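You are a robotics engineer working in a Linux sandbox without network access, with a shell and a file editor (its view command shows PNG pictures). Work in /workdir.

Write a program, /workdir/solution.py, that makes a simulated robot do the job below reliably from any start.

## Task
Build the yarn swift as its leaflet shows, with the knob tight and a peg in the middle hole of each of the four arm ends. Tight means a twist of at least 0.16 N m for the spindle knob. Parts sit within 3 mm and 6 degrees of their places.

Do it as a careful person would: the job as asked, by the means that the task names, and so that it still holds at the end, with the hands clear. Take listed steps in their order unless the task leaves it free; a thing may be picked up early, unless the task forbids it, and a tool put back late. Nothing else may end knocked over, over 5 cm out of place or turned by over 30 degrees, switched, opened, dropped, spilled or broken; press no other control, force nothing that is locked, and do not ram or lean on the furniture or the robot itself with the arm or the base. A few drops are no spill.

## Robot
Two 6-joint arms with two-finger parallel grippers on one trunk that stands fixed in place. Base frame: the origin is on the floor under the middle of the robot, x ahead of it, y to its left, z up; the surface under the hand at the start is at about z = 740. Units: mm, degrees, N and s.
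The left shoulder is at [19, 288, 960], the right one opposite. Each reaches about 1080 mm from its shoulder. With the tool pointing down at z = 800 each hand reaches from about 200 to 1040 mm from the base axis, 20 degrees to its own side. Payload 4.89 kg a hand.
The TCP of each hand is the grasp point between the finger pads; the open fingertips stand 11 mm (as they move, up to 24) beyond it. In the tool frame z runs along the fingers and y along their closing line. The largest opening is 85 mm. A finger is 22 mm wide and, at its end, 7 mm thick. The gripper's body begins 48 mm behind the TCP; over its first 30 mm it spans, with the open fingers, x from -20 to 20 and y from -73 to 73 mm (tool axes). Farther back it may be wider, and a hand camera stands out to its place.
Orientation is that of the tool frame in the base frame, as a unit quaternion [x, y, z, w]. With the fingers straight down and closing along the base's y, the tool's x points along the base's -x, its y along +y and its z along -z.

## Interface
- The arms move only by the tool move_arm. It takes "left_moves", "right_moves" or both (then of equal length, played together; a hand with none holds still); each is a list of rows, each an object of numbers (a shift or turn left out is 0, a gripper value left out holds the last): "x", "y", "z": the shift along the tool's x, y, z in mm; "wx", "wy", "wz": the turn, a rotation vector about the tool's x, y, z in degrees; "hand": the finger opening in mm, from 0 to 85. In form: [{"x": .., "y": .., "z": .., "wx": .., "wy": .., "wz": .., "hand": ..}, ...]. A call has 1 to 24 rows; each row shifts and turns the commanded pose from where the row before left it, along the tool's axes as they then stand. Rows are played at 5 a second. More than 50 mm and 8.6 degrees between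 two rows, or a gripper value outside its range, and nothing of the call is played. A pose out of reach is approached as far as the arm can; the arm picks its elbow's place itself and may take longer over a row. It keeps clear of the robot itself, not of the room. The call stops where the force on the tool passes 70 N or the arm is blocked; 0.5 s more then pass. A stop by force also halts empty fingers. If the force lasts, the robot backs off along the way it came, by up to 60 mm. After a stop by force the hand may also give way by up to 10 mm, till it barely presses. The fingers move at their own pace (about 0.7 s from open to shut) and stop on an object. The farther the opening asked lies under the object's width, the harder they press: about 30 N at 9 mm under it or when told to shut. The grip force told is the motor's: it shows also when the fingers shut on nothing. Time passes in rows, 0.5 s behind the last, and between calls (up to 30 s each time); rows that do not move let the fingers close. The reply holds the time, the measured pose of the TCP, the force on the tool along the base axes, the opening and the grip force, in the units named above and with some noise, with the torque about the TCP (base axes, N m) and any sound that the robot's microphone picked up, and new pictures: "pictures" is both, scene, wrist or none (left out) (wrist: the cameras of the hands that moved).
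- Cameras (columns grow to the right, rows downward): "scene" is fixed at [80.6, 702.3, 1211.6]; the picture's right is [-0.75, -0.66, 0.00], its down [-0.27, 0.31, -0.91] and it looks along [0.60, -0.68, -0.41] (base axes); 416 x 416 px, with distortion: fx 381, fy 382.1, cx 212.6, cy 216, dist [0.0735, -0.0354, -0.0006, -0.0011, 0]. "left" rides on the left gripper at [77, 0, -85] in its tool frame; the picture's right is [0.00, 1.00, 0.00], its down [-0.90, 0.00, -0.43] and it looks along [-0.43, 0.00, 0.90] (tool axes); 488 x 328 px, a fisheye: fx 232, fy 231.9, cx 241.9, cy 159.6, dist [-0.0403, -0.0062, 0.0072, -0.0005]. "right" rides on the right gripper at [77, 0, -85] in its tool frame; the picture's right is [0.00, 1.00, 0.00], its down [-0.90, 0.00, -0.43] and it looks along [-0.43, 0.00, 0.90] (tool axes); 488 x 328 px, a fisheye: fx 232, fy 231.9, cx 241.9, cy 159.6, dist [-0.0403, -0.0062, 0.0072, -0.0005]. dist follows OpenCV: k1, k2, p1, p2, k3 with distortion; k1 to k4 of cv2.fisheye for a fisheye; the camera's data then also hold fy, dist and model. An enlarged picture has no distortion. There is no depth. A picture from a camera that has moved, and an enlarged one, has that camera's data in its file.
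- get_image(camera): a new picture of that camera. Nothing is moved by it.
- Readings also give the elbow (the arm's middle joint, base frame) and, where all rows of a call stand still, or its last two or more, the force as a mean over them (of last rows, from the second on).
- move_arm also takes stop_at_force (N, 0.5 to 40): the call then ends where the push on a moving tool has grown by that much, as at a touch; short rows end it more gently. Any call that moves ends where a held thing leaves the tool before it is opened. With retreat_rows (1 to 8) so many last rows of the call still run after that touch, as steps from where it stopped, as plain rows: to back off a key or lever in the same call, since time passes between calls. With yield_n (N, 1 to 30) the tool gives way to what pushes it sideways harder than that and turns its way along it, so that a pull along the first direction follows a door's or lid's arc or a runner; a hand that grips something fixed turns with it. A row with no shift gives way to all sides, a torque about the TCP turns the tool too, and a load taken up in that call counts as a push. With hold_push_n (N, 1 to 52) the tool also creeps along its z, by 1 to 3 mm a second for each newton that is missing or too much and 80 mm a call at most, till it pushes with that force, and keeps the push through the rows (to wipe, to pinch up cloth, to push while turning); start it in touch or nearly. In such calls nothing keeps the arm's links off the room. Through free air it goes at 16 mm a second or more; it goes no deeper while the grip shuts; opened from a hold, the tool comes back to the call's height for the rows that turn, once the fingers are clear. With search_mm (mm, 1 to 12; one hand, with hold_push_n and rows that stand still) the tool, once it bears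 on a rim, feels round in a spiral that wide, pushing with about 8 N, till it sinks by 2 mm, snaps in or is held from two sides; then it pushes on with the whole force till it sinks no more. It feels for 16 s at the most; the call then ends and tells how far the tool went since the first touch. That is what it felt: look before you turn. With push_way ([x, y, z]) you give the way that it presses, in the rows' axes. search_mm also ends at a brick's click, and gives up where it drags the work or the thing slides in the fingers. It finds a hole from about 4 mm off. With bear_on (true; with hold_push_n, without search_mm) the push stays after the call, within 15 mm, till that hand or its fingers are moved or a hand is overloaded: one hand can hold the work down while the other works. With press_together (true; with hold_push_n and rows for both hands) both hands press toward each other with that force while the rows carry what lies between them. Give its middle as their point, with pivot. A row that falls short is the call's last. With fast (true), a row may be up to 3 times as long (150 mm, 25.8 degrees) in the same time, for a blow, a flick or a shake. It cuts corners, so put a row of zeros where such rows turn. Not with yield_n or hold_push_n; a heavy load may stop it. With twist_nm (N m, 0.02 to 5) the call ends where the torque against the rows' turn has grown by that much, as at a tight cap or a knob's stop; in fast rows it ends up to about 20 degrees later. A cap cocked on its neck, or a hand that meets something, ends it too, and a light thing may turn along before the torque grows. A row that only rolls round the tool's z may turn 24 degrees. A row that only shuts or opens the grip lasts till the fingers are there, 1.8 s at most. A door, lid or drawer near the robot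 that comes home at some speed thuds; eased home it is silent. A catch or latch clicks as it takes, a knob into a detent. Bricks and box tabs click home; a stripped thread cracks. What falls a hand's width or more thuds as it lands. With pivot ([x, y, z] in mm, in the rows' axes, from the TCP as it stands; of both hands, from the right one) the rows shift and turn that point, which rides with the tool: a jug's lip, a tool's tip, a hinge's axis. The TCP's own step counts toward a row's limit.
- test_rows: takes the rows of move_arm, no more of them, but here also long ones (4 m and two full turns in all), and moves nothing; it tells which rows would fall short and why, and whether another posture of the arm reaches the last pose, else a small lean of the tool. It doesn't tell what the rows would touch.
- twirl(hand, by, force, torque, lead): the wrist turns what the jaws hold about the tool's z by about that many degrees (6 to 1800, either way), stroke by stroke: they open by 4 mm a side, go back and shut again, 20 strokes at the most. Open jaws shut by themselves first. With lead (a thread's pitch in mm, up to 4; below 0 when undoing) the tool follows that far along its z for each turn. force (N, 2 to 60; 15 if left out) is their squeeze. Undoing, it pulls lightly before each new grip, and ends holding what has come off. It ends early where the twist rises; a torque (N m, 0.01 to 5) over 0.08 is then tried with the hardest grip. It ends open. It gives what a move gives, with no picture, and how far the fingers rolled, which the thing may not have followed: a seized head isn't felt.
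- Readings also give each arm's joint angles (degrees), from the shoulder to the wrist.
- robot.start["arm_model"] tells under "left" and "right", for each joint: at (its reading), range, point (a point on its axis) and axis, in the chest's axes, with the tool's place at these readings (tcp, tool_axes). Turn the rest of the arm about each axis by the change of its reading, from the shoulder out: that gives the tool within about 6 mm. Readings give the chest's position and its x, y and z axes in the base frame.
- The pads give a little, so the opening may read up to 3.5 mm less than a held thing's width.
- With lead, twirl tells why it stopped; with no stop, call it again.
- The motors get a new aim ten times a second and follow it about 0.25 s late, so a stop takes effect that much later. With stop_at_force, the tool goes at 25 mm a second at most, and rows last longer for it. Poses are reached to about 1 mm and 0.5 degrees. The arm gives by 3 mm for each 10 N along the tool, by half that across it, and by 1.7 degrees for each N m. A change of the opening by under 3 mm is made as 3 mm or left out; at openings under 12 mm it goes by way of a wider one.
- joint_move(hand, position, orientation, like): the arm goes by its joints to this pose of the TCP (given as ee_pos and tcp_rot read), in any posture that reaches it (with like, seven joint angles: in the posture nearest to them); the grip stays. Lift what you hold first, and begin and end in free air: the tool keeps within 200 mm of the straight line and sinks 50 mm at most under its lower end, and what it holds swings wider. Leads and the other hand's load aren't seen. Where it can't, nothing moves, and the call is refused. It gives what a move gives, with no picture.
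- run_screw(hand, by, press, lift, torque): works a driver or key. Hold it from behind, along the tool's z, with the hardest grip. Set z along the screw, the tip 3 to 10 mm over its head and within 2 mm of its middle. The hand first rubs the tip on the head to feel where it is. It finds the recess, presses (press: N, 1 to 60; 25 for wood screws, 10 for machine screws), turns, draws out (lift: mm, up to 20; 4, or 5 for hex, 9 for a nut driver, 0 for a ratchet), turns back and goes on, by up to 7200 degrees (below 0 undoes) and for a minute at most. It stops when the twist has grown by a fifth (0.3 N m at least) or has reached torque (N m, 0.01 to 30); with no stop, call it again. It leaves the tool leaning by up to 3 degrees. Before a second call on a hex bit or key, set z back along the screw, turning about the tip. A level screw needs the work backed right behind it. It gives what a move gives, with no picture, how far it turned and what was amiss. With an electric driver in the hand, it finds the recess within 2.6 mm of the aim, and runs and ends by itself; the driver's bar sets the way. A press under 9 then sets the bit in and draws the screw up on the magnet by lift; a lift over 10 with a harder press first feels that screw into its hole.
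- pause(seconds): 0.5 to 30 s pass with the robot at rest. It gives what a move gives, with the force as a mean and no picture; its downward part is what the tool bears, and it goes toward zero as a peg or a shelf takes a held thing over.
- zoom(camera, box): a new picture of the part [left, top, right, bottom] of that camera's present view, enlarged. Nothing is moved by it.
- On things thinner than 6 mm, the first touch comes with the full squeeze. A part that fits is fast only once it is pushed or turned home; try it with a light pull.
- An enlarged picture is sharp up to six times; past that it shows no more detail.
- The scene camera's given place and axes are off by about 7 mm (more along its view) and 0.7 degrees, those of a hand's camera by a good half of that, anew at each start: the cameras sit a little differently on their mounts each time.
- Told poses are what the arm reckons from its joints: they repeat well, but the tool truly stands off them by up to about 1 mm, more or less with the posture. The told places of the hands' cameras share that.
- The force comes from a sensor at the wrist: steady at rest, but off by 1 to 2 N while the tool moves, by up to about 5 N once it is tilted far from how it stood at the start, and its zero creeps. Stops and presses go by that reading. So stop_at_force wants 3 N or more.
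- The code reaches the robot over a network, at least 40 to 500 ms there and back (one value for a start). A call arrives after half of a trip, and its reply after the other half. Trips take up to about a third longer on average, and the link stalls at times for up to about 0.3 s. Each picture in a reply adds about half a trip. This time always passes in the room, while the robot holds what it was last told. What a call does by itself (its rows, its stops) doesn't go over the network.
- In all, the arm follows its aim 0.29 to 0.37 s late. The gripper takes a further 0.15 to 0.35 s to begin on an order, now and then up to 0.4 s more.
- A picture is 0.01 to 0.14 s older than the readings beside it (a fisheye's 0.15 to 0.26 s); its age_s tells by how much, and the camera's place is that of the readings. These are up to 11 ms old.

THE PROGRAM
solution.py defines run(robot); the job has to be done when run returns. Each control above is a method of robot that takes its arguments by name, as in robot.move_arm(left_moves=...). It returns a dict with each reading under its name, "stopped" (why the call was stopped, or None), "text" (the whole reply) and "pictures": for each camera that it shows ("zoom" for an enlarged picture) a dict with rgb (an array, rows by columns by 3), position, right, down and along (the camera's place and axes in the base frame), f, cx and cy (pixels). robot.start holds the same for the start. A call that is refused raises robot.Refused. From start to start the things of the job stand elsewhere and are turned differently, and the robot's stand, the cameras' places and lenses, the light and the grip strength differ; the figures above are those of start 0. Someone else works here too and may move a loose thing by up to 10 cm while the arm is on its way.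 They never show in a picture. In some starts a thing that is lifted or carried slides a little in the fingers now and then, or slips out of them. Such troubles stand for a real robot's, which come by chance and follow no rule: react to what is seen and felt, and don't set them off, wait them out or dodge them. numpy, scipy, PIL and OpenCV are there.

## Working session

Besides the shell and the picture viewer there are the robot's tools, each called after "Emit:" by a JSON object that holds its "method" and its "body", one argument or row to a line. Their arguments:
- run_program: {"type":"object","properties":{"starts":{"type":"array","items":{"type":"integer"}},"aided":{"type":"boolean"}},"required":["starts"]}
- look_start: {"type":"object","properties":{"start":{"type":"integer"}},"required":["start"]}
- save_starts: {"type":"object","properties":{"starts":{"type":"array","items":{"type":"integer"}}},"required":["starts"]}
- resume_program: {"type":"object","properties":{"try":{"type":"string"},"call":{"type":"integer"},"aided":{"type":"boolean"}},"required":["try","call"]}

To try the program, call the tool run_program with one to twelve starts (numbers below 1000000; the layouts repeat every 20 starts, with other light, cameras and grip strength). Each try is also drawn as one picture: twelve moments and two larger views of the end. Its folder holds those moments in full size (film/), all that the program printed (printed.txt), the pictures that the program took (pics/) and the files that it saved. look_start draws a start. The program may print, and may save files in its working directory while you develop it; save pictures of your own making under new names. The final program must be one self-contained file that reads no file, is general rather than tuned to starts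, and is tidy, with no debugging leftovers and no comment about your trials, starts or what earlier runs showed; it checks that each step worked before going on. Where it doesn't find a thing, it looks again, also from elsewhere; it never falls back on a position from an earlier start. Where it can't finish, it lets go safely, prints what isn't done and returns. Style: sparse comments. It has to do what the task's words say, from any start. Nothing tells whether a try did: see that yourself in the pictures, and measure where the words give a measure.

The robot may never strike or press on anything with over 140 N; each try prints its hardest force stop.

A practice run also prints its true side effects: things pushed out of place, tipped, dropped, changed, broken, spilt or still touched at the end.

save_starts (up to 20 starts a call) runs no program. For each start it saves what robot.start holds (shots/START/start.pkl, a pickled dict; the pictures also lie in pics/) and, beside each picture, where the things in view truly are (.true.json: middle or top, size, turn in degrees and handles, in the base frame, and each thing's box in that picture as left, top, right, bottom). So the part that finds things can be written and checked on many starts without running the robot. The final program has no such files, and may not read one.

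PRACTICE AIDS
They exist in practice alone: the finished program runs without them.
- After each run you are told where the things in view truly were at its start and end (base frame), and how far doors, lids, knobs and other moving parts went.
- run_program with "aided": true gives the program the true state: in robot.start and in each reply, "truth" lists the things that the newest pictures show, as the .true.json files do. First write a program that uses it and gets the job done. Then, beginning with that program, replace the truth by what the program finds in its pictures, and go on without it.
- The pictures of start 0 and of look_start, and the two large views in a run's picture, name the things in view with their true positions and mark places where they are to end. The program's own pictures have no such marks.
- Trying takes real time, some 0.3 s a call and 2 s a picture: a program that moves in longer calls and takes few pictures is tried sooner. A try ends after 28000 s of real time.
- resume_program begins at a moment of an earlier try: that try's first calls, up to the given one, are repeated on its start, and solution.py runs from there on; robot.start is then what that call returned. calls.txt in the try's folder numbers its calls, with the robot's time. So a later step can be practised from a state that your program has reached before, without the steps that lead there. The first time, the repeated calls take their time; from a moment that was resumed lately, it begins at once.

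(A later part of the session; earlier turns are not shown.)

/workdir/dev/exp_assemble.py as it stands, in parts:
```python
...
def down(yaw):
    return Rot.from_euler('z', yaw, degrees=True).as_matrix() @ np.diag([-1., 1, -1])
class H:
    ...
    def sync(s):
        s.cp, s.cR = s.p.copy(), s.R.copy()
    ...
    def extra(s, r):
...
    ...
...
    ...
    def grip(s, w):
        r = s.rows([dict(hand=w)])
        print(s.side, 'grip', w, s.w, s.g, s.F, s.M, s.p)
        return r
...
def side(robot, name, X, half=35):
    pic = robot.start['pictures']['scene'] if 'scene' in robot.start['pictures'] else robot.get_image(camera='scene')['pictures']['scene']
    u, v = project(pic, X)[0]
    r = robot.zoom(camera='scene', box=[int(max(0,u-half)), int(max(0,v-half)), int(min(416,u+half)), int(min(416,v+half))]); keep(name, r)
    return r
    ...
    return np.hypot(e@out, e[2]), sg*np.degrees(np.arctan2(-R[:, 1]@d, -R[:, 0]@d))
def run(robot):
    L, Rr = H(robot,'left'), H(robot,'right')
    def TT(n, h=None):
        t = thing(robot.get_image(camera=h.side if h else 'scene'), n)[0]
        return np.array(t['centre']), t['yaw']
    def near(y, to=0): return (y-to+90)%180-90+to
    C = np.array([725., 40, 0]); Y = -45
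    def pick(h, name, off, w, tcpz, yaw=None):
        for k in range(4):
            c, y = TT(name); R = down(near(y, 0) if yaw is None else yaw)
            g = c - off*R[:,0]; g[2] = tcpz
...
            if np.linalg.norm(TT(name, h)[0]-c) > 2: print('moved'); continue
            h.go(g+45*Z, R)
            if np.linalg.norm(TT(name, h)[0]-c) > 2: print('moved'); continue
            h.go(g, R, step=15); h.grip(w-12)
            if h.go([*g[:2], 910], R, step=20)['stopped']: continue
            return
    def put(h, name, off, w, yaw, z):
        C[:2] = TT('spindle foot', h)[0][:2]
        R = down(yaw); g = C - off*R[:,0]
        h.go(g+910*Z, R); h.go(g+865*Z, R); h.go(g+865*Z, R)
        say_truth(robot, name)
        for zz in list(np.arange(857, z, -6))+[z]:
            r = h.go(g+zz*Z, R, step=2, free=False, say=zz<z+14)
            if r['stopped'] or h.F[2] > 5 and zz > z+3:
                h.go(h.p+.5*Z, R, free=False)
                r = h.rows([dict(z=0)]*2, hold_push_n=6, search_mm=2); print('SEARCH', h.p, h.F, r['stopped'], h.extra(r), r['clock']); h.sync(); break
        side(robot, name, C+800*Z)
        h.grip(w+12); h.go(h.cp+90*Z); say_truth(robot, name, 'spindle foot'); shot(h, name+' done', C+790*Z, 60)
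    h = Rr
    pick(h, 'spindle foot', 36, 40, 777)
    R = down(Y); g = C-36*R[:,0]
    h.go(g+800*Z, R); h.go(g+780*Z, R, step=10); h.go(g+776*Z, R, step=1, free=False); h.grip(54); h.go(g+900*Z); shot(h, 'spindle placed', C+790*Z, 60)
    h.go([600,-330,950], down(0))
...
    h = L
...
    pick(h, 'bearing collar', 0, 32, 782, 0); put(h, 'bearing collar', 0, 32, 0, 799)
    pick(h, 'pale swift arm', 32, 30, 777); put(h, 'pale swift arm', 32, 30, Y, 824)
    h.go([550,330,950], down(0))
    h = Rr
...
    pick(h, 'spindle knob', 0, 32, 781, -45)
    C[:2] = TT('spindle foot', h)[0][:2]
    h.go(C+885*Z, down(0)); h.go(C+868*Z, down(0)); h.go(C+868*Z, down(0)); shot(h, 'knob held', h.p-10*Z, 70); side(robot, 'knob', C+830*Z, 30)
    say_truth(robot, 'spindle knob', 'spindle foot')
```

Emit:
{"method": "run_program", "body": {
  "starts": [1],
  "aided": true
}}

```text
start 1: the program ran to its end; ended at 147 s after 125 calls; force stops 0; side effects: none; picture: runs/010_start1/film.png
truly, at the start (base frame, mm): spindle foot middle [887.0, -127.0, 790.0], turned 89.0 degrees; cross foot middle [851.0, 212.0, 760.0], turned -86.0 degrees; bearing collar middle [732.0, 284.0, 766.0], turned -125.0 degrees; pale swift arm middle [625.0, 200.0, 759.0], turned -90.0 degrees; dark swift arm middle [683.0, -185.0, 759.0], turned -90.0 degrees; swift peg middle [777.0, -266.0, 810.0], turned -90.0 degrees; swift peg middle [776.0, -326.0, 810.0], turned -90.0 degrees; swift peg middle [837.0, -266.0, 810.0], turned -90.0 degrees; swift peg middle [836.0, -326.0, 810.0], turned -90.0 degrees; spindle knob middle [748.0, -137.0, 764.0], turned 74.0 degrees; swift board middle [759.0, 9.0, 753.0], turned -90.0 degrees
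truly, at the end (base frame, mm): spindle foot middle [887.0, -127.0, 790.0], turned 89.0 degrees; cross foot middle [851.0, 212.0, 760.0], turned -86.0 degrees; bearing collar middle [732.0, 284.0, 766.0], turned -125.0 degrees; pale swift arm middle [625.0, 200.0, 759.0], turned -90.0 degrees; dark swift arm middle [683.0, -185.0, 759.0], turned -90.0 degrees; swift peg middle [777.0, -266.0, 810.0], turned -90.0 degrees; swift peg middle [776.0, -326.0, 810.0], turned -90.0 degrees; swift peg middle [837.0, -266.0, 810.0], turned -90.0 degrees; swift peg middle [836.0, -326.0, 810.0], turned -90.0 degrees; spindle knob middle [748.0, -137.0, 764.0], turned 74.0 degrees; swift board middle [759.0, 9.0, 753.0], turned -90.0 degrees; swift leaflet middle [1059.0, 169.0, 873.0], turned -89.0 degrees
pure z
[ 0.07 -0.01 -0.09  0.04  0.02  0.06  0.26  0.25  0.06  0.33 -0.06  0.07  0.07  0.16 -0.16  0.1   0.21 -0.01  0.11 -0.09]
[ 0.27  0.22 -0.05  0.14  0.36  0.5   0.15  0.37  0.5   0.42  0.31  0.27  0.27  0.32  0.48  0.63  0.24 -0.58 -0.4  -0.05]
[4.5 0.7 4.4 0.6 4.1 0.  4.  0.3 4.4 0.6 4.4 0.4 4.  0.3 4.3 0.3 4.1 0.2 4.3 0.2]
x .15 with z
[ 0.05 -0.14  0.04 -0.17  0.09 -0.05  0.    0.04  0.63  0.81  0.79  0.97  0.72  0.74  0.67  0.98  0.83  0.69  0.06  0.04  0.14  0.42  0.3   0.3 ]
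[-0.09  0.04  0.14 -0.1   0.05  0.09  0.    0.14 -0.1   0.    0.23  0.33 -0.05  0.31  0.04  0.1   0.36  0.4   0.5   0.14 -0.04  0.47  0.29  0.29]
xy .15 with xyz
[ 0.21  0.35  0.22  0.7   1.2   1.43  1.12  0.65  0.02 -0.18 -0.1   0.1 ]
[ 0.24  0.2   0.82  0.98  0.92  1.52  1.46  1.07  1.17  0.71  0.17 -0.17]
[ 0.3  0.2  0.1  0.5  0.4  0.4  0.8  0.5  0.3 -0.2  0.5  0.1]
pure z multi
[ 0.01  0.    0.09  0.4  -0.2   0.02  0.07  0.1  -0.04  0.36  0.05  0.14 -0.04 -0.44 -0.29 -0.03 -0.47 -0.19 -0.27  0.07]
[-0.22  0.    0.05  0.11  0.35  0.36  0.27 -0.17 -0.14 -0.02 -0.09 -0.04 -0.14  0.56  0.3   0.45  0.42  0.12  0.07  0.27]
[7.1 0.1 7.7 0.2 7.5 0.2 7.2 0.2 7.6 0.1 7.4 0.8 7.4 0.5 7.2 0.6 7.5 0.  7.7 0.6]
[[ 0.08  0.08  0.11  0.08  0.08  0.08  0.08  0.08  0.08  0.08  0.08  0.08]
 [ 0.14  0.14  0.03  0.14  0.14  0.14  0.14  0.14  0.14  0.14  0.14  0.14]
 [-0.02 -0.02  0.34  0.57  0.57  0.57  0.57  1.04  1.04  1.04  1.04  1.04]]
[[ 0.08  0.08  0.08  0.44  0.55  0.44  0.94  0.94  0.94  0.94  0.94  1.45]
 [ 0.14  0.14  0.14  0.12  0.15  0.12  0.02  0.02  0.02  0.02  0.02 -0.09]
 [ 3.18  1.04  3.07  1.04  3.07  1.29  3.29  1.29  3.29  1.18  3.29  1.15]]
pure z stop
[-0.35 -0.36 -0.32 -0.41 -0.41 -0.37 -0.51 -0.46 -0.6  -0.46 -0.82 -0.46]
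[-0.2   0.02  0.16  0.11  0.11  0.25  0.28  0.2   0.23  0.2   0.22  0.2 ]
[4.1 0.5 4.6 0.  4.3 0.2 4.4 0.3 3.9 0.7 3.7 0.9]
```

```bash
cd /workdir; cat $(ls -d runs/* | tail -1)/printed.txt | sed 's/ \+/ /g'
```

```text
pure z
[ 0.07 -0.01 -0.09 0.04 0.02 0.06 0.26 0.25 0.06 0.33 -0.06 0.07 0.07 0.16 -0.16 0.1 0.21 -0.01 0.11 -0.09]
[ 0.27 0.22 -0.05 0.14 0.36 0.5 0.15 0.37 0.5 0.42 0.31 0.27 0.27 0.32 0.48 0.63 0.24 -0.58 -0.4 -0.05]
[4.5 0.7 4.4 0.6 4.1 0. 4. 0.3 4.4 0.6 4.4 0.4 4. 0.3 4.3 0.3 4.1 0.2 4.3 0.2]
x .15 with z
[ 0.05 -0.14 0.04 -0.17 0.09 -0.05 0. 0.04 0.63 0.81 0.79 0.97 0.72 0.74 0.67 0.98 0.83 0.69 0.06 0.04 0.14 0.42 0.3 0.3 ]
[-0.09 0.04 0.14 -0.1 0.05 0.09 0. 0.14 -0.1 0. 0.23 0.33 -0.05 0.31 0.04 0.1 0.36 0.4 0.5 0.14 -0.04 0.47 0.29 0.29]
xy .15 with xyz
[ 0.21 0.35 0.22 0.7 1.2 1.43 1.12 0.65 0.02 -0.18 -0.1 0.1 ]
[ 0.24 0.2 0.82 0.98 0.92 1.52 1.46 1.07 1.17 0.71 0.17 -0.17]
[ 0.3 0.2 0.1 0.5 0.4 0.4 0.8 0.5 0.3 -0.2 0.5 0.1]
pure z multi
[ 0.01 0. 0.09 0.4 -0.2 0.02 0.07 0.1 -0.04 0.36 0.05 0.14 -0.04 -0.44 -0.29 -0.03 -0.47 -0.19 -0.27 0.07]
[-0.22 0. 0.05 0.11 0.35 0.36 0.27 -0.17 -0.14 -0.02 -0.09 -0.04 -0.14 0.56 0.3 0.45 0.42 0.12 0.07 0.27]
[7.1 0.1 7.7 0.2 7.5 0.2 7.2 0.2 7.6 0.1 7.4 0.8 7.4 0.5 7.2 0.6 7.5 0. 7.7 0.6]
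[[ 0.08 0.08 0.11 0.08 0.08 0.08 0.08 0.08 0.08 0.08 0.08 0.08]
 [ 0.14 0.14 0.03 0.14 0.14 0.14 0.14 0.14 0.14 0.14 0.14 0.14]
 [-0.02 -0.02 0.34 0.57 0.57 0.57 0.57 1.04 1.04 1.04 1.04 1.04]]
[[ 0.08 0.08 0.08 0.44 0.55 0.44 0.94 0.94 0.94 0.94 0.94 1.45]
 [ 0.14 0.14 0.14 0.12 0.15 0.12 0.02 0.02 0.02 0.02 0.02 -0.09]
 [ 3.18 1.04 3.07 1.04 3.07 1.29 3.29 1.29 3.29 1.18 3.29 1.15]]
pure z stop
[-0.35 -0.36 -0.32 -0.41 -0.41 -0.37 -0.51 -0.46 -0.6 -0.46 -0.82 -0.46]
[-0.2 0.02 0.16 0.11 0.11 0.25 0.28 0.2 0.23 0.2 0.22 0.2 ]
[4.1 0.5 4.6 0. 4.3 0.2 4.4 0.3 3.9 0.7 3.7 0.9]
```

```bash
cd /workdir; cat >> dev/explib.py <<'E'
def still(h):
    r = h.rows([dict(z=0)]*3); return np.array(r[h.side+'_mean force'])
def path(h, pts, **kw):
    rows = []; c = h.cp.copy()
    for p in pts:
        t = h.cR.T@(p-c); rows.append(dict(x=float(t[0]), y=float(t[1]), z=float(t[2]))); c = np.array(p, float)
    r = h.rows(rows, **kw); h.cp = c
    return r
def lower(h, z, fine=lambda z: True, lim=2.2):
    F0 = still(h); wig = 0
    while h.cp[2] > z:
        d = 1.3 if fine(h.cp[2]) else 5
        zz = max(z-.01, h.cp[2]-d)
        path(h, [[*h.cp[:2], zz]]+[[*h.cp[:2], zz]]*2)
        F = np.array(h.last[h.side+'_mean force'])-F0
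        if F[2] > lim:
            print(' contact', h.cp, h.p, F)
            if h.p[2] < z+2.5: return True
            for rad in (.7, 1.1, .7, 1.4):
                c = h.cp.copy(); a = np.arange(9)*np.pi/4+wig; wig += 1
                path(h, [c+[rad*np.cos(t), rad*np.sin(t), 0] for t in a]+[c]*3)
                F = np.array(h.last[h.side+'_mean force'])-F0
                print('  wiggle', rad, h.p, F)
                if F[2] < lim-.7: break
            else: return False
    print(' end', h.cp, h.p, F)
    return True
E
python3 - <<'E'
s=open('dev/exp_assemble.py').read()
s=s[s.index('def run('):]
a=s.index("        for zz in list"); b=s.index("        side(robot, name, C+800*Z)")
s=s[:a]+"        print(name, lower(h, z-1.5, lambda q: True))\n"+s[b:]
s=s.replace("h.go(g+865*Z, R); h.go(g+865*Z, R)","h.go(g+870*Z+[3,3,0], R); h.go(g+863*Z, R)")
open('solution.py','w').write(open('dev/explib.py').read()+s)
E
```

```text
(no output)
```

Emit:
{"method": "run_program", "body": {
  "starts": [0],
  "aided": true
}}

```text
start 0: the program ran to its end; ended at 374 s after 278 calls; force stops 0; side effects: sw knob is still touched; picture: runs/011_start0/film.png
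truly, at the start (base frame, mm): spindle foot middle [786.0, 3.0, 790.0], turned 80.0 degrees; cross foot middle [677.0, 273.0, 760.0], turned 92.0 degrees; bearing collar middle [597.0, 314.0, 766.0], turned 39.0 degrees; pale swift arm middle [526.0, 248.0, 759.0], turned -89.0 degrees; dark swift arm middle [595.0, -135.0, 759.0], turned -89.0 degrees; swift peg middle [691.0, -213.0, 810.0], turned -89.0 degrees; swift peg middle [692.0, -273.0, 810.0], turned -89.0 degrees; swift peg middle [751.0, -212.0, 810.0], turned -89.0 degrees; swift peg middle [752.0, -272.0, 810.0], turned -89.0 degrees; spindle knob middle [667.0, -95.0, 764.0], turned -16.0 degrees; swift board middle [665.0, 61.0, 753.0], turned -89.0 degrees
truly, at the end (base frame, mm): spindle foot middle [723.0, 38.0, 790.0], turned -45.0 degrees; cross foot middle [723.0, 38.0, 760.0], turned -134.0 degrees; bearing collar middle [722.0, 38.0, 784.0], turned 39.0 degrees; pale swift arm middle [722.0, 38.0, 812.0], turned -45.0 degrees; dark swift arm middle [722.0, 38.0, 813.0], turned 45.0 degrees; swift peg middle [691.0, -213.0, 810.0], turned -89.0 degrees; swift peg middle [692.0, -273.0, 810.0], turned -89.0 degrees; swift peg middle [751.0, -212.0, 810.0], turned -89.0 degrees; swift peg middle [752.0, -272.0, 810.0], turned -89.0 degrees; spindle knob middle [723.0, 37.0, 851.0], turned 22.0 degrees; swift board middle [665.0, 61.0, 753.0], turned -89.0 degrees; swift leaflet middle [981.0, 193.0, 873.0], turned -89.0 degrees; yellow baby jumper middle [972.0, -209.0, 769.0], its own corners (two of the hem, then the upper outer ends) [[931.0, -138.0, 746.0], [1038.0, -320.0, 749.0], [1023.0, -180.0, 748.0], [1015.0, -181.0, 745.0]], the middle of its top edge [1009.0, -152.0, 759.0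], 21% lying open; finishing basket middle [975.0, -225.0, 780.0], turned -90.0 degrees
0, 799.0]}
left grip 18 30.1 30.0 [0.1 0.2 0.9] [-0.02  0.11  0.02] [526.9 216.  776.9]
   TRUTH {'name': 'pale swift arm', 'centre': [722.0, 38.0, 845.0], 'size': [400.0, 30.0, 16.0], 'yaw': -45.0, 'tilt': 0, 'foot_top_z': [836.0, 853.0]}
 contact [745.62  16.26 838.27] [746.3  16.1 839.7] [-1.05  0.9   2.53]
  wiggle 0.7 [745.7  16.1 839. ] [ 0.33 -0.38  0.31]
 contact [745.62  16.26 833.07] [745.9  16.1 835.3] [-1.89  1.16  4.86]
  wiggle 0.7 [746.   16.  835.2] [-1.4   0.83  5.59]
  wiggle 1.1 [746.   16.6 835.1] [-0.08 -0.38  3.99]
  wiggle 0.7 [745.8  16.5 834.9] [-0.22  0.29  4.5 ]
  wiggle 1.4 [745.5  16.2 834.8] [0.84 0.35 4.02]
pale swift arm False
left grip 42 42.5 0.1 [0.8 0.  0.6] [ 0.02  0.12 -0.01] [745.   16.2 833.4]
   TRUTH {'name': 'spindle foot', 'centre': [722.0, 39.0, 790.0], 'size': [260.0, 40.0, 78.0], 'yaw': -44.0, 'tilt': 0, 'foot_top_z': [751.0, 829.0]}
   TRUTH {'name': 'pale swift arm', 'centre': [722.0, 39.0, 814.0], 'size': [400.0, 30.0, 16.0], 'yaw': -45.0, 'tilt': 4, 'foot_top_z': [791.0, 837.0]}
right grip 18 30.1 29.8 [0.  0.1 0.5] [-0.02  0.   -0.02] [ 595.2 -167.6  776.9]
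   TRUTH {'name': 'dark swift arm', 'centre': [722.0, 38.0, 845.0], 'size': [400.0, 30.0, 16.0], 'yaw': 45.0, 'tilt': 1, 'foot_top_z': [837.0, 854.0]}
 contact [744.74  61.65 838.42] [744.9  62.1 839.4] [-0.1   0.25  2.5 ]
  wiggle 0.7 [744.8  62.3 838.9] [0.23 1.17 1.88]
  wiggle 1.1 [744.8  62.1 838.6] [1.   0.94 0.85]
 contact [744.74  61.65 831.92] [745.1  62.3 833.9] [0.99 0.74 4.67]
  wiggle 0.7 [745.1  62.3 833.9] [-0.08  0.1   5.08]
  wiggle 1.1 [745.1  62.2 833.9] [1.51 1.16 5.02]
  wiggle 0.7 [744.8  62.  834. ] [1.96 1.61 5.2 ]
  wiggle 1.4 [745.   62.1 833.9] [0.87 1.39 4.76]
dark swift arm False
right grip 42 42.5 0.1 [-0.4  0.   0.6] [ 0.   -0.06  0.  ] [745.   62.1 833.9]
   TRUTH {'name': 'spindle foot', 'centre': [723.0, 38.0, 790.0], 'size': [260.0, 40.0, 78.0], 'yaw': -45.0, 'tilt': 0, 'foot_top_z': [751.0, 829.0]}
   TRUTH {'name': 'dark swift arm', 'centre': [722.0, 38.0, 814.0], 'size': [400.0, 30.0, 16.0], 'yaw': 45.0, 'tilt': 10, 'foot_top_z': [802.0, 825.0]}
right grip 20 31.9 30.0 [0.5 0.4 0.8] [-0.05  0.07  0.  ] [667.1 -95.  781. ]
   TRUTH {'name': 'spindle foot', 'centre': [723.0, 38.0, 790.0], 'size': [260.0, 40.0, 78.0], 'yaw': -45.0, 'tilt': 0, 'foot_top_z': [751.0, 829.0]}
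   TRUTH {'name': 'spindle knob', 'centre': [723.0, 37.0, 851.0], 'size': [32.0, 32.0, 26.0], 'yaw': 22.0, 'tilt': 1, 'foot_top_z': [838.0, 864.0]}
```

```bash
cd /workdir; R=$(ls -d runs/* | tail -1); grep -vE "TRUTH|grip" $R/printed.txt | cut -c1-200 | sed 's/ \+/ /g'; tail -3 $R/calls.txt
```

```text
right go [750.46 14.54 776. ] err [ 0.04 -0.24 2.9 ] [0.34 0.23 0.08] F [ 0.6 -0.2 5.7] M [0.02 0.39 0.14] w 40.0 29.2 j7 67.5 None 18.9 []
[724. 39. 0.] -45.0
left go [678.26 237.02 910. ] err [ -0.06 -0.02 -42.5 ] [ 0. -0.16 -0.22] F [0.5 0.2 1.2] M [-0.03 0.07 -0.01] w 28.5 0.2 j7 -83.8 stopped in row 5 (left hand): the held thing left the tool; the 
 contact [749.59 64.38 831.83] [749.7 64.7 832.9] [1.5 0.64 2.66]
 wiggle 0.7 [749.6 64.7 832.7] [2.2 0.98 3.84]
 wiggle 1.1 [749.6 64.6 832.7] [1.84 0.42 2.06]
 wiggle 0.7 [749.6 64.7 832.6] [2.8 0.4 3.01]
 wiggle 1.4 [749.3 65.1 832.8] [0.4 1.81 2.89]
cross foot False
 contact [722.94 38.91 846.16] [722.8 38.5 847.5] [0.13 0.65 2.22]
 wiggle 0.7 [723. 38.7 847.2] [0.54 0.89 3.45]
 wiggle 1.1 [722.9 39.1 845.9] [-0.12 0.71 0.35]
 contact [722.94 38.91 798.06] [723. 38.8 800.4] [-0.82 0.22 4.66]
 wiggle 0.7 [722.9 38.5 800.4] [-1.21 0.43 4.55]
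 wiggle 1.1 [722.9 38.8 800.4] [-0.51 1.09 4.63]
 wiggle 0.7 [722.8 38.4 800.4] [-0.84 1.22 4.35]
 wiggle 1.4 [722.9 38.4 800.4] [-0.76 0.12 4.31]
bearing collar False
 contact [745.62 16.26 838.27] [746.3 16.1 839.7] [-1.05 0.9 2.53]
 wiggle 0.7 [745.7 16.1 839. ] [ 0.33 -0.38 0.31]
 contact [745.62 16.26 833.07] [745.9 16.1 835.3] [-1.89 1.16 4.86]
 wiggle 0.7 [746. 16. 835.2] [-1.4 0.83 5.59]
 wiggle 1.1 [746. 16.6 835.1] [-0.08 -0.38 3.99]
 wiggle 0.7 [745.8 16.5 834.9] [-0.22 0.29 4.5 ]
 wiggle 1.4 [745.5 16.2 834.8] [0.84 0.35 4.02]
pale swift arm False
 contact [744.74 61.65 838.42] [744.9 62.1 839.4] [-0.1 0.25 2.5 ]
 wiggle 0.7 [744.8 62.3 838.9] [0.23 1.17 1.88]
 wiggle 1.1 [744.8 62.1 838.6] [1. 0.94 0.85]
 contact [744.74 61.65 831.92] [745.1 62.3 833.9] [0.99 0.74 4.67]
 wiggle 0.7 [745.1 62.3 833.9] [-0.08 0.1 5.08]
 wiggle 1.1 [745.1 62.2 833.9] [1.51 1.16 5.02]
 wiggle 0.7 [744.8 62. 834. ] [1.96 1.61 5.2 ]
 wiggle 1.4 [745. 62.1 833.9] [0.87 1.39 4.76]
dark swift arm False
276 373.9 s zoom
277 374.1 s zoom
278 374.2 s get_image
```

```bash
cd /workdir; python3 - <<'E'
s=open('dev/explib.py').read()
a=s.index('def lower(')
s=s[:a]+'''def lower(h, z, push=3):
    F0 = still(h)
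    for k in range(4):
        r = h.go([*h.cp[:2], z], step=2, free=False, stop_at_force=3)
        if not r['stopped'] or h.p[2] < z+3.5: break
        r = h.rows([dict(z=0)]*2, hold_push_n=push, search_mm=2); print('SEARCH', h.p, h.F, h.extra(r), r['clock']); h.sync()
        if h.p[2] < z+3.5: break
    return h.p
'''
open('dev/explib.py','w').write(s)
t=open('solution.py').read(); t=t[t.index('def run('):]
t=t.replace("lower(h, z-1.5, lambda q: True)","lower(h, z-1)").replace("[725., 40, 0]","[664., 20, 0]")
t=t.replace("""    h = Rr
    pick(h, 'spindle foot'""","""    h = Rr
    pick(h, 'dark swift arm', 32, 30, 777, -89, 787); h.go([520,-195,787], down(-89)); h.go([520,-195,777], step=4); h.grip(44); h.go(h.cp+90*Z)
    pick(h, 'spindle foot'""").replace("yaw=None):","yaw=None, up=910):").replace("h.go([*g[:2], 910], R, step=20)","h.go([*g[:2], up], R, step=20)").replace("32, 781, -45)","32, 781, -90)")
open('dev/exp_assemble.py','w').write(t)
open('solution.py','w').write(s+t)
E
```

```text
(no output)
```

Emit:
{"method": "run_program", "body": {
  "starts": [0],
  "aided": true
}}

```text
start 0: the program ran to its end; ended at 207 s after 150 calls; force stops 0; side effects: sw knob is still touched; picture: runs/012_start0/film.png
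truly, at the start (base frame, mm): spindle foot middle [786.0, 3.0, 790.0], turned 80.0 degrees; cross foot middle [677.0, 273.0, 760.0], turned 92.0 degrees; bearing collar middle [597.0, 314.0, 766.0], turned 39.0 degrees; pale swift arm middle [526.0, 248.0, 759.0], turned -89.0 degrees; dark swift arm middle [595.0, -135.0, 759.0], turned -89.0 degrees; swift peg middle [691.0, -213.0, 810.0], turned -89.0 degrees; swift peg middle [692.0, -273.0, 810.0], turned -89.0 degrees; swift peg middle [751.0, -212.0, 810.0], turned -89.0 degrees; swift peg middle [752.0, -272.0, 810.0], turned -89.0 degrees; spindle knob middle [667.0, -95.0, 764.0], turned -16.0 degrees; swift board middle [665.0, 61.0, 753.0], turned -89.0 degrees
truly, at the end (base frame, mm): spindle foot middle [664.0, 18.0, 790.0], turned -45.0 degrees; cross foot middle [664.0, 18.0, 760.0], turned -135.0 degrees; bearing collar middle [664.0, 18.0, 784.0], turned 38.0 degrees; pale swift arm middle [664.0, 18.0, 807.0], turned 135.0 degrees; dark swift arm middle [664.0, 17.0, 807.0], turned 44.0 degrees; swift peg middle [691.0, -213.0, 810.0], turned -89.0 degrees; swift peg middle [692.0, -273.0, 810.0], turned -89.0 degrees; swift peg middle [751.0, -212.0, 810.0], turned -89.0 degrees; swift peg middle [752.0, -272.0, 810.0], turned -89.0 degrees; spindle knob middle [663.0, 17.0, 851.0], turned 75.0 degrees; swift board middle [665.0, 61.0, 753.0], turned -89.0 degrees; swift leaflet middle [981.0, 193.0, 873.0], turned -89.0 degrees; yellow baby jumper middle [972.0, -209.0, 769.0], its own corners (two of the hem, then the upper outer ends) [[931.0, -138.0, 746.0], [1038.0, -320.0, 749.0], [1023.0, -180.0, 748.0], [1015.0, -181.0, 745.0]], the middle of its top edge [1009.0, -152.0, 759.0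], 21% lying open; finishing basket middle [975.0, -225.0, 780.0], turned -90.0 degrees
hanged by as much as was asked; the commanded pose now lies on the row's line, as far along as the tool got"]
SEARCH [686.9  -4.1 825.5] [-0.1 -0.1  1.4] ['the left tool went since the first touch: [0.0, 0.3, -16.6]', 'stopped in row 2 (left hand): it sank and bears again, or is held from two sides; the commanded pose is now the measured one'] 150.8
pale swift arm [686.9  -4.1 825.5]
left grip 42 42.5 0.0 [ 0.  -0.6  0.9] [ 0.09 -0.01  0.01] [686.9  -4.1 825.5]
   TRUTH {'name': 'spindle foot', 'centre': [664.0, 18.0, 790.0], 'size': [260.0, 40.0, 78.0], 'yaw': -45.0, 'tilt': 0, 'foot_top_z': [751.0, 829.0]}
   TRUTH {'name': 'pale swift arm', 'centre': [664.0, 18.0, 807.0], 'size': [400.0, 30.0, 16.0], 'yaw': 135.0, 'tilt': 0, 'foot_top_z': [799.0, 815.0]}
right grip 18 30.1 30.1 [-0.2  0.1  1.3] [-0.02 -0.06 -0.02] [ 518.5 -196.1  777.5]
   TRUTH {'name': 'dark swift arm', 'centre': [663.0, 17.0, 844.0], 'size': [400.0, 30.0, 16.0], 'yaw': 45.0, 'tilt': 1, 'foot_top_z': [835.0, 853.0]}
right go [686.65  40.68 823.  ] err [ 0.25  0.12 11.2 ] [-0.03 -0.04  0.02] F [0.8 0.4 0.5] M [0.04 0.02 0.  ] w 30.1 29.5 j7 -18.6 stopped in row 18 (right hand): the force on the tool changed by as much as was asked; the commanded pose now lies on the row's line, as far along as the tool got 180.1 ["stopped in row 18 (right hand): the force on the tool changed by as much as was asked; the commanded pose now lies on the row's line, as far along as the tool got"]
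SEARCH [687.5  40.7 825.3] [0.6 0.3 1.6] ['the right tool went since the first touch: [0.6, 0.0, -9.2]', 'stopped in row 2 (right hand): it sank and bears again, or is held from two sides; the commanded pose is now the measured one'] 185.4
dark swift arm [687.5  40.7 825.3]
right grip 42 42.5 0.0 [ 0.1 -0.1  0.6] [0.03 0.02 0.  ] [687.5  40.7 825.3]
   TRUTH {'name': 'spindle foot', 'centre': [664.0, 18.0, 790.0], 'size': [260.0, 40.0, 78.0], 'yaw': -45.0, 'tilt': 0, 'foot_top_z': [751.0, 829.0]}
   TRUTH {'name': 'dark swift arm', 'centre': [664.0, 17.0, 807.0], 'size': [400.0, 30.0, 16.0], 'yaw': 44.0, 'tilt': 0, 'foot_top_z': [799.0, 815.0]}
right grip 20 30.7 29.5 [0.6 0.1 0.7] [-0.01  0.09  0.01] [667.  -94.9 780.8]
   TRUTH {'name': 'spindle foot', 'centre': [664.0, 18.0, 790.0], 'size': [260.0, 40.0, 78.0], 'yaw': -45.0, 'tilt': 0, 'foot_top_z': [751.0, 829.0]}
   TRUTH {'name': 'spindle knob', 'centre': [663.0, 17.0, 851.0], 'size': [32.0, 32.0, 26.0], 'yaw': 75.0, 'tilt': 1, 'foot_top_z': [838.0, 864.0]}
```

```bash
cd /workdir; R=$(ls -d runs/* | tail -1); grep -vE "TRUTH|grip" $R/printed.txt | cut -c1-170 | sed 's/ \+/ /g'; tail -3 $R/calls.txt
```

```text
right go [689.46 -5.46 776. ] err [-0.06 -0.44 2. ] [0.19 0.17 0.08] F [ 0.1 -0.2 4.8] M [0.02 0.25 0.02] w 40.0 29.8 j7 67.9 None 37.2 []
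[664. 18. 0.] -45.0
left go [689.32 43.35 775. ] err [ 0.98 -0.35 58.2 ] [-0.01 0.09 -0.05] F [0.8 0.1 1.1] M [ 0.02 -0.05 0.03] w 40.0 29.9 j7 65.2 stopped in row 18 (left hand): the fo
SEARCH [691.2 44. 791.1] [-0.1 -0.2 0. ] ['the left tool went since the first touch: [1.1, 0.6, -41.9]', 'stopped in row 2 (left hand): it sank and bears again, or is 
left go [691.2 44. 775. ] err [ 0. -0.1 9.6] [-0.11 -0.04 -0.04] F [-1.1 1.1 1.7] M [-0.06 -0.06 0.03] w 40.0 29.8 j7 64.6 stopped in row 6 (left hand): the force 
SEARCH [689.9 44.2 777.2] [ 0.3 -0.4 0.6] ['the left tool went since the first touch: [-1.4, 0.4, -7.6]', 'stopped in row 2 (left hand): it sank and bears again, or is 
cross foot [689.9 44.2 777.2]
left go [664.12 18. 798. ] err [ 0.38 0.1 48.4 ] [ 0. -0.07 -0.25] F [ 0.3 -0.1 1.3] M [0.02 0.06 0.01] w 31.6 30.5 j7 22.7 stopped in row 11 (left hand): the fo
SEARCH [664.4 17.9 799.6] [-0.2 -0.1 2.2] ['the left tool went since the first touch: [-0.1, -0.1, -46.8]'] 119.8
bearing collar [664.4 17.9 799.6]
left go [686.74 -4.74 823. ] err [ 0.06 0.34 19.1 ] [0.11 0.03 0.04] F [-0.5 0.1 1. ] M [ 0.02 -0.04 0.02] w 30.1 30.8 j7 -21.2 stopped in row 13 (left hand): the f
SEARCH [686.9 -4.1 825.5] [-0.1 -0.1 1.4] ['the left tool went since the first touch: [0.0, 0.3, -16.6]', 'stopped in row 2 (left hand): it sank and bears again, or is 
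pale swift arm [686.9 -4.1 825.5]
right go [686.65 40.68 823. ] err [ 0.25 0.12 11.2 ] [-0.03 -0.04 0.02] F [0.8 0.4 0.5] M [0.04 0.02 0. ] w 30.1 29.5 j7 -18.6 stopped in row 18 (right hand): the fo
SEARCH [687.5 40.7 825.3] [0.6 0.3 1.6] ['the right tool went since the first touch: [0.6, 0.0, -9.2]', 'stopped in row 2 (right hand): it sank and bears again, or is he
dark swift arm [687.5 40.7 825.3]
148 206.6 s zoom
149 206.7 s zoom
150 206.9 s get_image
```

```bash
cd /workdir; ls; ls runs dev; cat dev/explib.py; cat dev/exp_assemble.py
```

```text
dev
layouts.txt
m.png
m_left.png
m_right.png
m_scene.png
pics
runs
shots
solution.py
start0
dev:
cal0.py
exp_assemble.py
explib.py
mosaic.py
v0.py

runs:
002_start5
003_start9
004_start0
005_start0
006_start0
007_start0
008_start0
009_start0
010_start1
011_start0
012_start0
import numpy as np, cv2, pickle
from scipy.spatial.transform import Rotation as Rot
np.set_printoptions(precision=2, suppress=True, linewidth=200)
def down(yaw):
    return Rot.from_euler('z', yaw, degrees=True).as_matrix() @ np.diag([-1., 1, -1])
class H:
    def __init__(s, robot, side):
        s.r, s.side = robot, side
        s.note(robot.start); s.sync()
    def sync(s):
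        s.cp, s.cR = s.p.copy(), s.R.copy()
    def note(s, r):
        s.last = r
        k = s.side
        if k+'_ee_pos' in r:
            s.p = np.array(r[k+'_ee_pos']); s.R = Rot.from_quat(r[k+'_tcp_rot']).as_matrix()
            s.F = np.array(r[k+'_contact_force']); s.M = np.array(r[k+'_moment']); s.w = r[k+'_width']; s.g = r[k+'_gripper_force']; s.q = r.get(k+'_joint angles')
        return r
    def extra(s, r):
        return [l for l in r['text'].split('\n') if not l.startswith(('left','right','chest','clock'))]
    def rows(s, rows, **kw):
        return s.note(s.r.move_arm(**{s.side+'_moves': rows}, **kw))
    def go(s, p, R=None, step=45., hand=None, say=False, free=True, **kw):
        R = s.cR if R is None else R
        p = np.array(p, float)
        rv = Rot.from_matrix(s.cR.T @ R).as_rotvec()
        th = np.linalg.norm(rv); sg = 1 if s.side=='left' else -1
        if abs(ik(s.side, p, s.cR)[1] - sg*np.degrees(rv[2])) > 180: rv = rv*(1-2*np.pi/th)
        n = int(max(1, np.ceil(np.linalg.norm(p-s.cp)/step), np.ceil(np.degrees(np.linalg.norm(rv))/8)))
        rows = []; Rc = s.cR; d = (p-s.cp)/n
        for i in range(n):
            t = Rc.T @ d; w = np.degrees(rv/n)
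            rows.append(dict(x=t[0], y=t[1], z=t[2], wx=w[0], wy=w[1], wz=w[2]))
            if hand is not None: rows[-1]['hand'] = hand
            Rc = Rc @ Rot.from_rotvec(rv/n).as_matrix()
        rows = [{k: float(v) for k, v in r.items()} for r in rows]
        for i in range(0, n, 24):
            r = s.rows(rows[i:i+24], **kw)
            if r['stopped']: break
        s.cp, s.cR = p, R
        if say or r['stopped'] or np.linalg.norm(s.p-p) > 2: print(s.side, 'go', p, 'err', s.p-p, np.degrees(Rot.from_matrix(s.R @ R.T).as_rotvec()), 'F', s.F, 'M', s.M, 'w', s.w, s.g, 'j7', s.q[6], r['stopped'], r.get('clock'), s.extra(r))
        if r['stopped'] or np.linalg.norm(s.p-p) > 3 and free: s.sync()
        elif free:
            s.cp = p+.3*(s.p-p); s.cR = Rot.from_rotvec(.4*Rot.from_matrix(s.R@R.T).as_rotvec()).as_matrix()@R
        return r
    def grip(s, w):
        r = s.rows([dict(hand=w)])
        print(s.side, 'grip', w, s.w, s.g, s.F, s.M, s.p)
        return r
LOG = []
def keep(name, r, h=None):
    for c, p in r['pictures'].items():
        LOG.append(dict(name=name, cam=c, pic=p, p=None if h is None else h.p.copy(), R=None if h is None else h.R.copy(), side=h and h.side, truth=r.get('truth')))
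    pickle.dump(LOG, open('log.pkl', 'wb'))
def project(pic, X):
    X = np.atleast_2d(X) - pic['position']
    c = X @ np.array([pic['right'], pic['down'], pic['along']]).T
    if pic.get('model') == 'fisheye':
        r = np.hypot(c[:, 0], c[:, 1]); t = np.arctan2(r, c[:, 2]); k = pic['dist']
        s = t*(1+k[0]*t**2+k[1]*t**4+k[2]*t**6+k[3]*t**8)/np.maximum(r, 1e-9)
    else:
        s = 1/c[:, 2]
    return np.c_[pic['cx']+pic['f']*c[:, 0]*s, pic['cy']+pic.get('fy', pic['f'])*c[:, 1]*s]
def thing(r, name):
    return [t for t in r['truth'] if t['name'] == name]

def shot(h, name, X=None, half=45):
    r = h.r.get_image(camera=h.side); keep(name, r, h)
    if X is not None:
        pic = r['pictures'][h.side]
        for x in np.atleast_2d(X):
            u, v = project(pic, x)[0]
            keep(name+'_z', h.r.zoom(camera=h.side, box=[int(max(0,u-half)), int(max(0,v-half)), int(min(488,u+half)), int(min(328,v+half))]), h)
    return r
def side(robot, name, X, half=35):
    pic = robot.start['pictures']['scene'] if 'scene' in robot.start['pictures'] else robot.get_image(camera='scene')['pictures']['scene']
    u, v = project(pic, X)[0]
    r = robot.zoom(camera='scene', box=[int(max(0,u-half)), int(max(0,v-half)), int(min(416,u+half)), int(min(416,v+half))]); keep(name, r)
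    return r
def say_truth(robot, *names):
    r = robot.get_image(camera='scene')
    for t in r['truth']:
        if t['name'] in names: print('   TRUTH', t)
    return r
Z = np.array([0,0,1.])

def ik(side, p, R):
    sg = 1 if side == 'left' else -1
    w = np.array(p, float) - 242*R[:, 2] - [60, 420*sg, 960]
    a = np.arctan2(w[1], w[0]) + sg*np.arcsin(134/np.hypot(w[0], w[1]))
    out, n = np.array([np.cos(a), np.sin(a), 0]), np.array([-np.sin(a), np.cos(a), 0])
    d = np.cross(n, R[:, 2]); d /= -np.linalg.norm(d)
    e = w - 100*d
    return np.hypot(e@out, e[2]), sg*np.degrees(np.arctan2(-R[:, 1]@d, -R[:, 0]@d))
def still(h):
    r = h.rows([dict(z=0)]*3); return np.array(r[h.side+'_mean force'])
def path(h, pts, **kw):
    rows = []; c = h.cp.copy()
    for p in pts:
        t = h.cR.T@(p-c); rows.append(dict(x=float(t[0]), y=float(t[1]), z=float(t[2]))); c = np.array(p, float)
    r = h.rows(rows, **kw); h.cp = c
    return r
def lower(h, z, push=3):
    F0 = still(h)
    for k in range(4):
        r = h.go([*h.cp[:2], z], step=2, free=False, stop_at_force=3)
        if not r['stopped'] or h.p[2] < z+3.5: break
        r = h.rows([dict(z=0)]*2, hold_push_n=push, search_mm=2); print('SEARCH', h.p, h.F, h.extra(r), r['clock']); h.sync()
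        if h.p[2] < z+3.5: break
    return h.p
def run(robot):
    L, Rr = H(robot,'left'), H(robot,'right')
    def TT(n, h=None):
        t = thing(robot.get_image(camera=h.side if h else 'scene'), n)[0]
        return np.array(t['centre']), t['yaw']
    def near(y, to=0): return (y-to+90)%180-90+to
    C = np.array([664., 20, 0]); Y = -45
    def pick(h, name, off, w, tcpz, yaw=None, up=910):
        for k in range(4):
            c, y = TT(name); R = down(near(y, 0) if yaw is None else yaw)
            g = c - off*R[:,0]; g[2] = tcpz
            h.go([*h.cp[:2], 930]); h.go([*g[:2], 930], R, hand=w+14); h.go(g+90*Z, R)
            if np.linalg.norm(TT(name, h)[0]-c) > 2: print('moved'); continue
            h.go(g+45*Z, R)
            if np.linalg.norm(TT(name, h)[0]-c) > 2: print('moved'); continue
            h.go(g, R, step=15); h.grip(w-12)
            if h.go([*g[:2], up], R, step=20)['stopped']: continue
            return
    def put(h, name, off, w, yaw, z):
        C[:2] = TT('spindle foot', h)[0][:2]
        R = down(yaw); g = C - off*R[:,0]
        h.go(g+910*Z, R); h.go(g+870*Z+[3,3,0], R); h.go(g+863*Z, R)
        say_truth(robot, name)
        print(name, lower(h, z-1))
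        side(robot, name, C+800*Z)
        h.grip(w+12); h.go(h.cp+90*Z); say_truth(robot, name, 'spindle foot'); shot(h, name+' done', C+790*Z, 60)
    h = Rr
    pick(h, 'dark swift arm', 32, 30, 777, -89, 787); h.go([520,-195,787], down(-89)); h.go([520,-195,777], step=4); h.grip(44); h.go(h.cp+90*Z)
    pick(h, 'spindle foot', 36, 40, 777)
    R = down(Y); g = C-36*R[:,0]
    h.go(g+800*Z, R); h.go(g+780*Z, R, step=10); h.go(g+776*Z, R, step=1, free=False); h.grip(54); h.go(g+900*Z); shot(h, 'spindle placed', C+790*Z, 60)
    h.go([600,-330,950], down(0))
    c, Y = TT('spindle foot'); C[:2] = c[:2]; Y = near(Y, -45); print(C, Y)
    h = L
    pick(h, 'cross foot', 36, 40, 777); put(h, 'cross foot', 36, 40, Y+90, 776)
    pick(h, 'bearing collar', 0, 32, 782, 0); put(h, 'bearing collar', 0, 32, 0, 799)
    pick(h, 'pale swift arm', 32, 30, 777); put(h, 'pale swift arm', 32, 30, Y, 824)
    h.go([550,330,950], down(0))
    h = Rr
    pick(h, 'dark swift arm', 32, 30, 777); put(h, 'dark swift arm', 32, 30, Y+90, 824)
    pick(h, 'spindle knob', 0, 32, 781, -90)
    C[:2] = TT('spindle foot', h)[0][:2]
    h.go(C+885*Z, down(0)); h.go(C+868*Z, down(0)); h.go(C+868*Z, down(0)); shot(h, 'knob held', h.p-10*Z, 70); side(robot, 'knob', C+830*Z, 30)
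    say_truth(robot, 'spindle knob', 'spindle foot')
```

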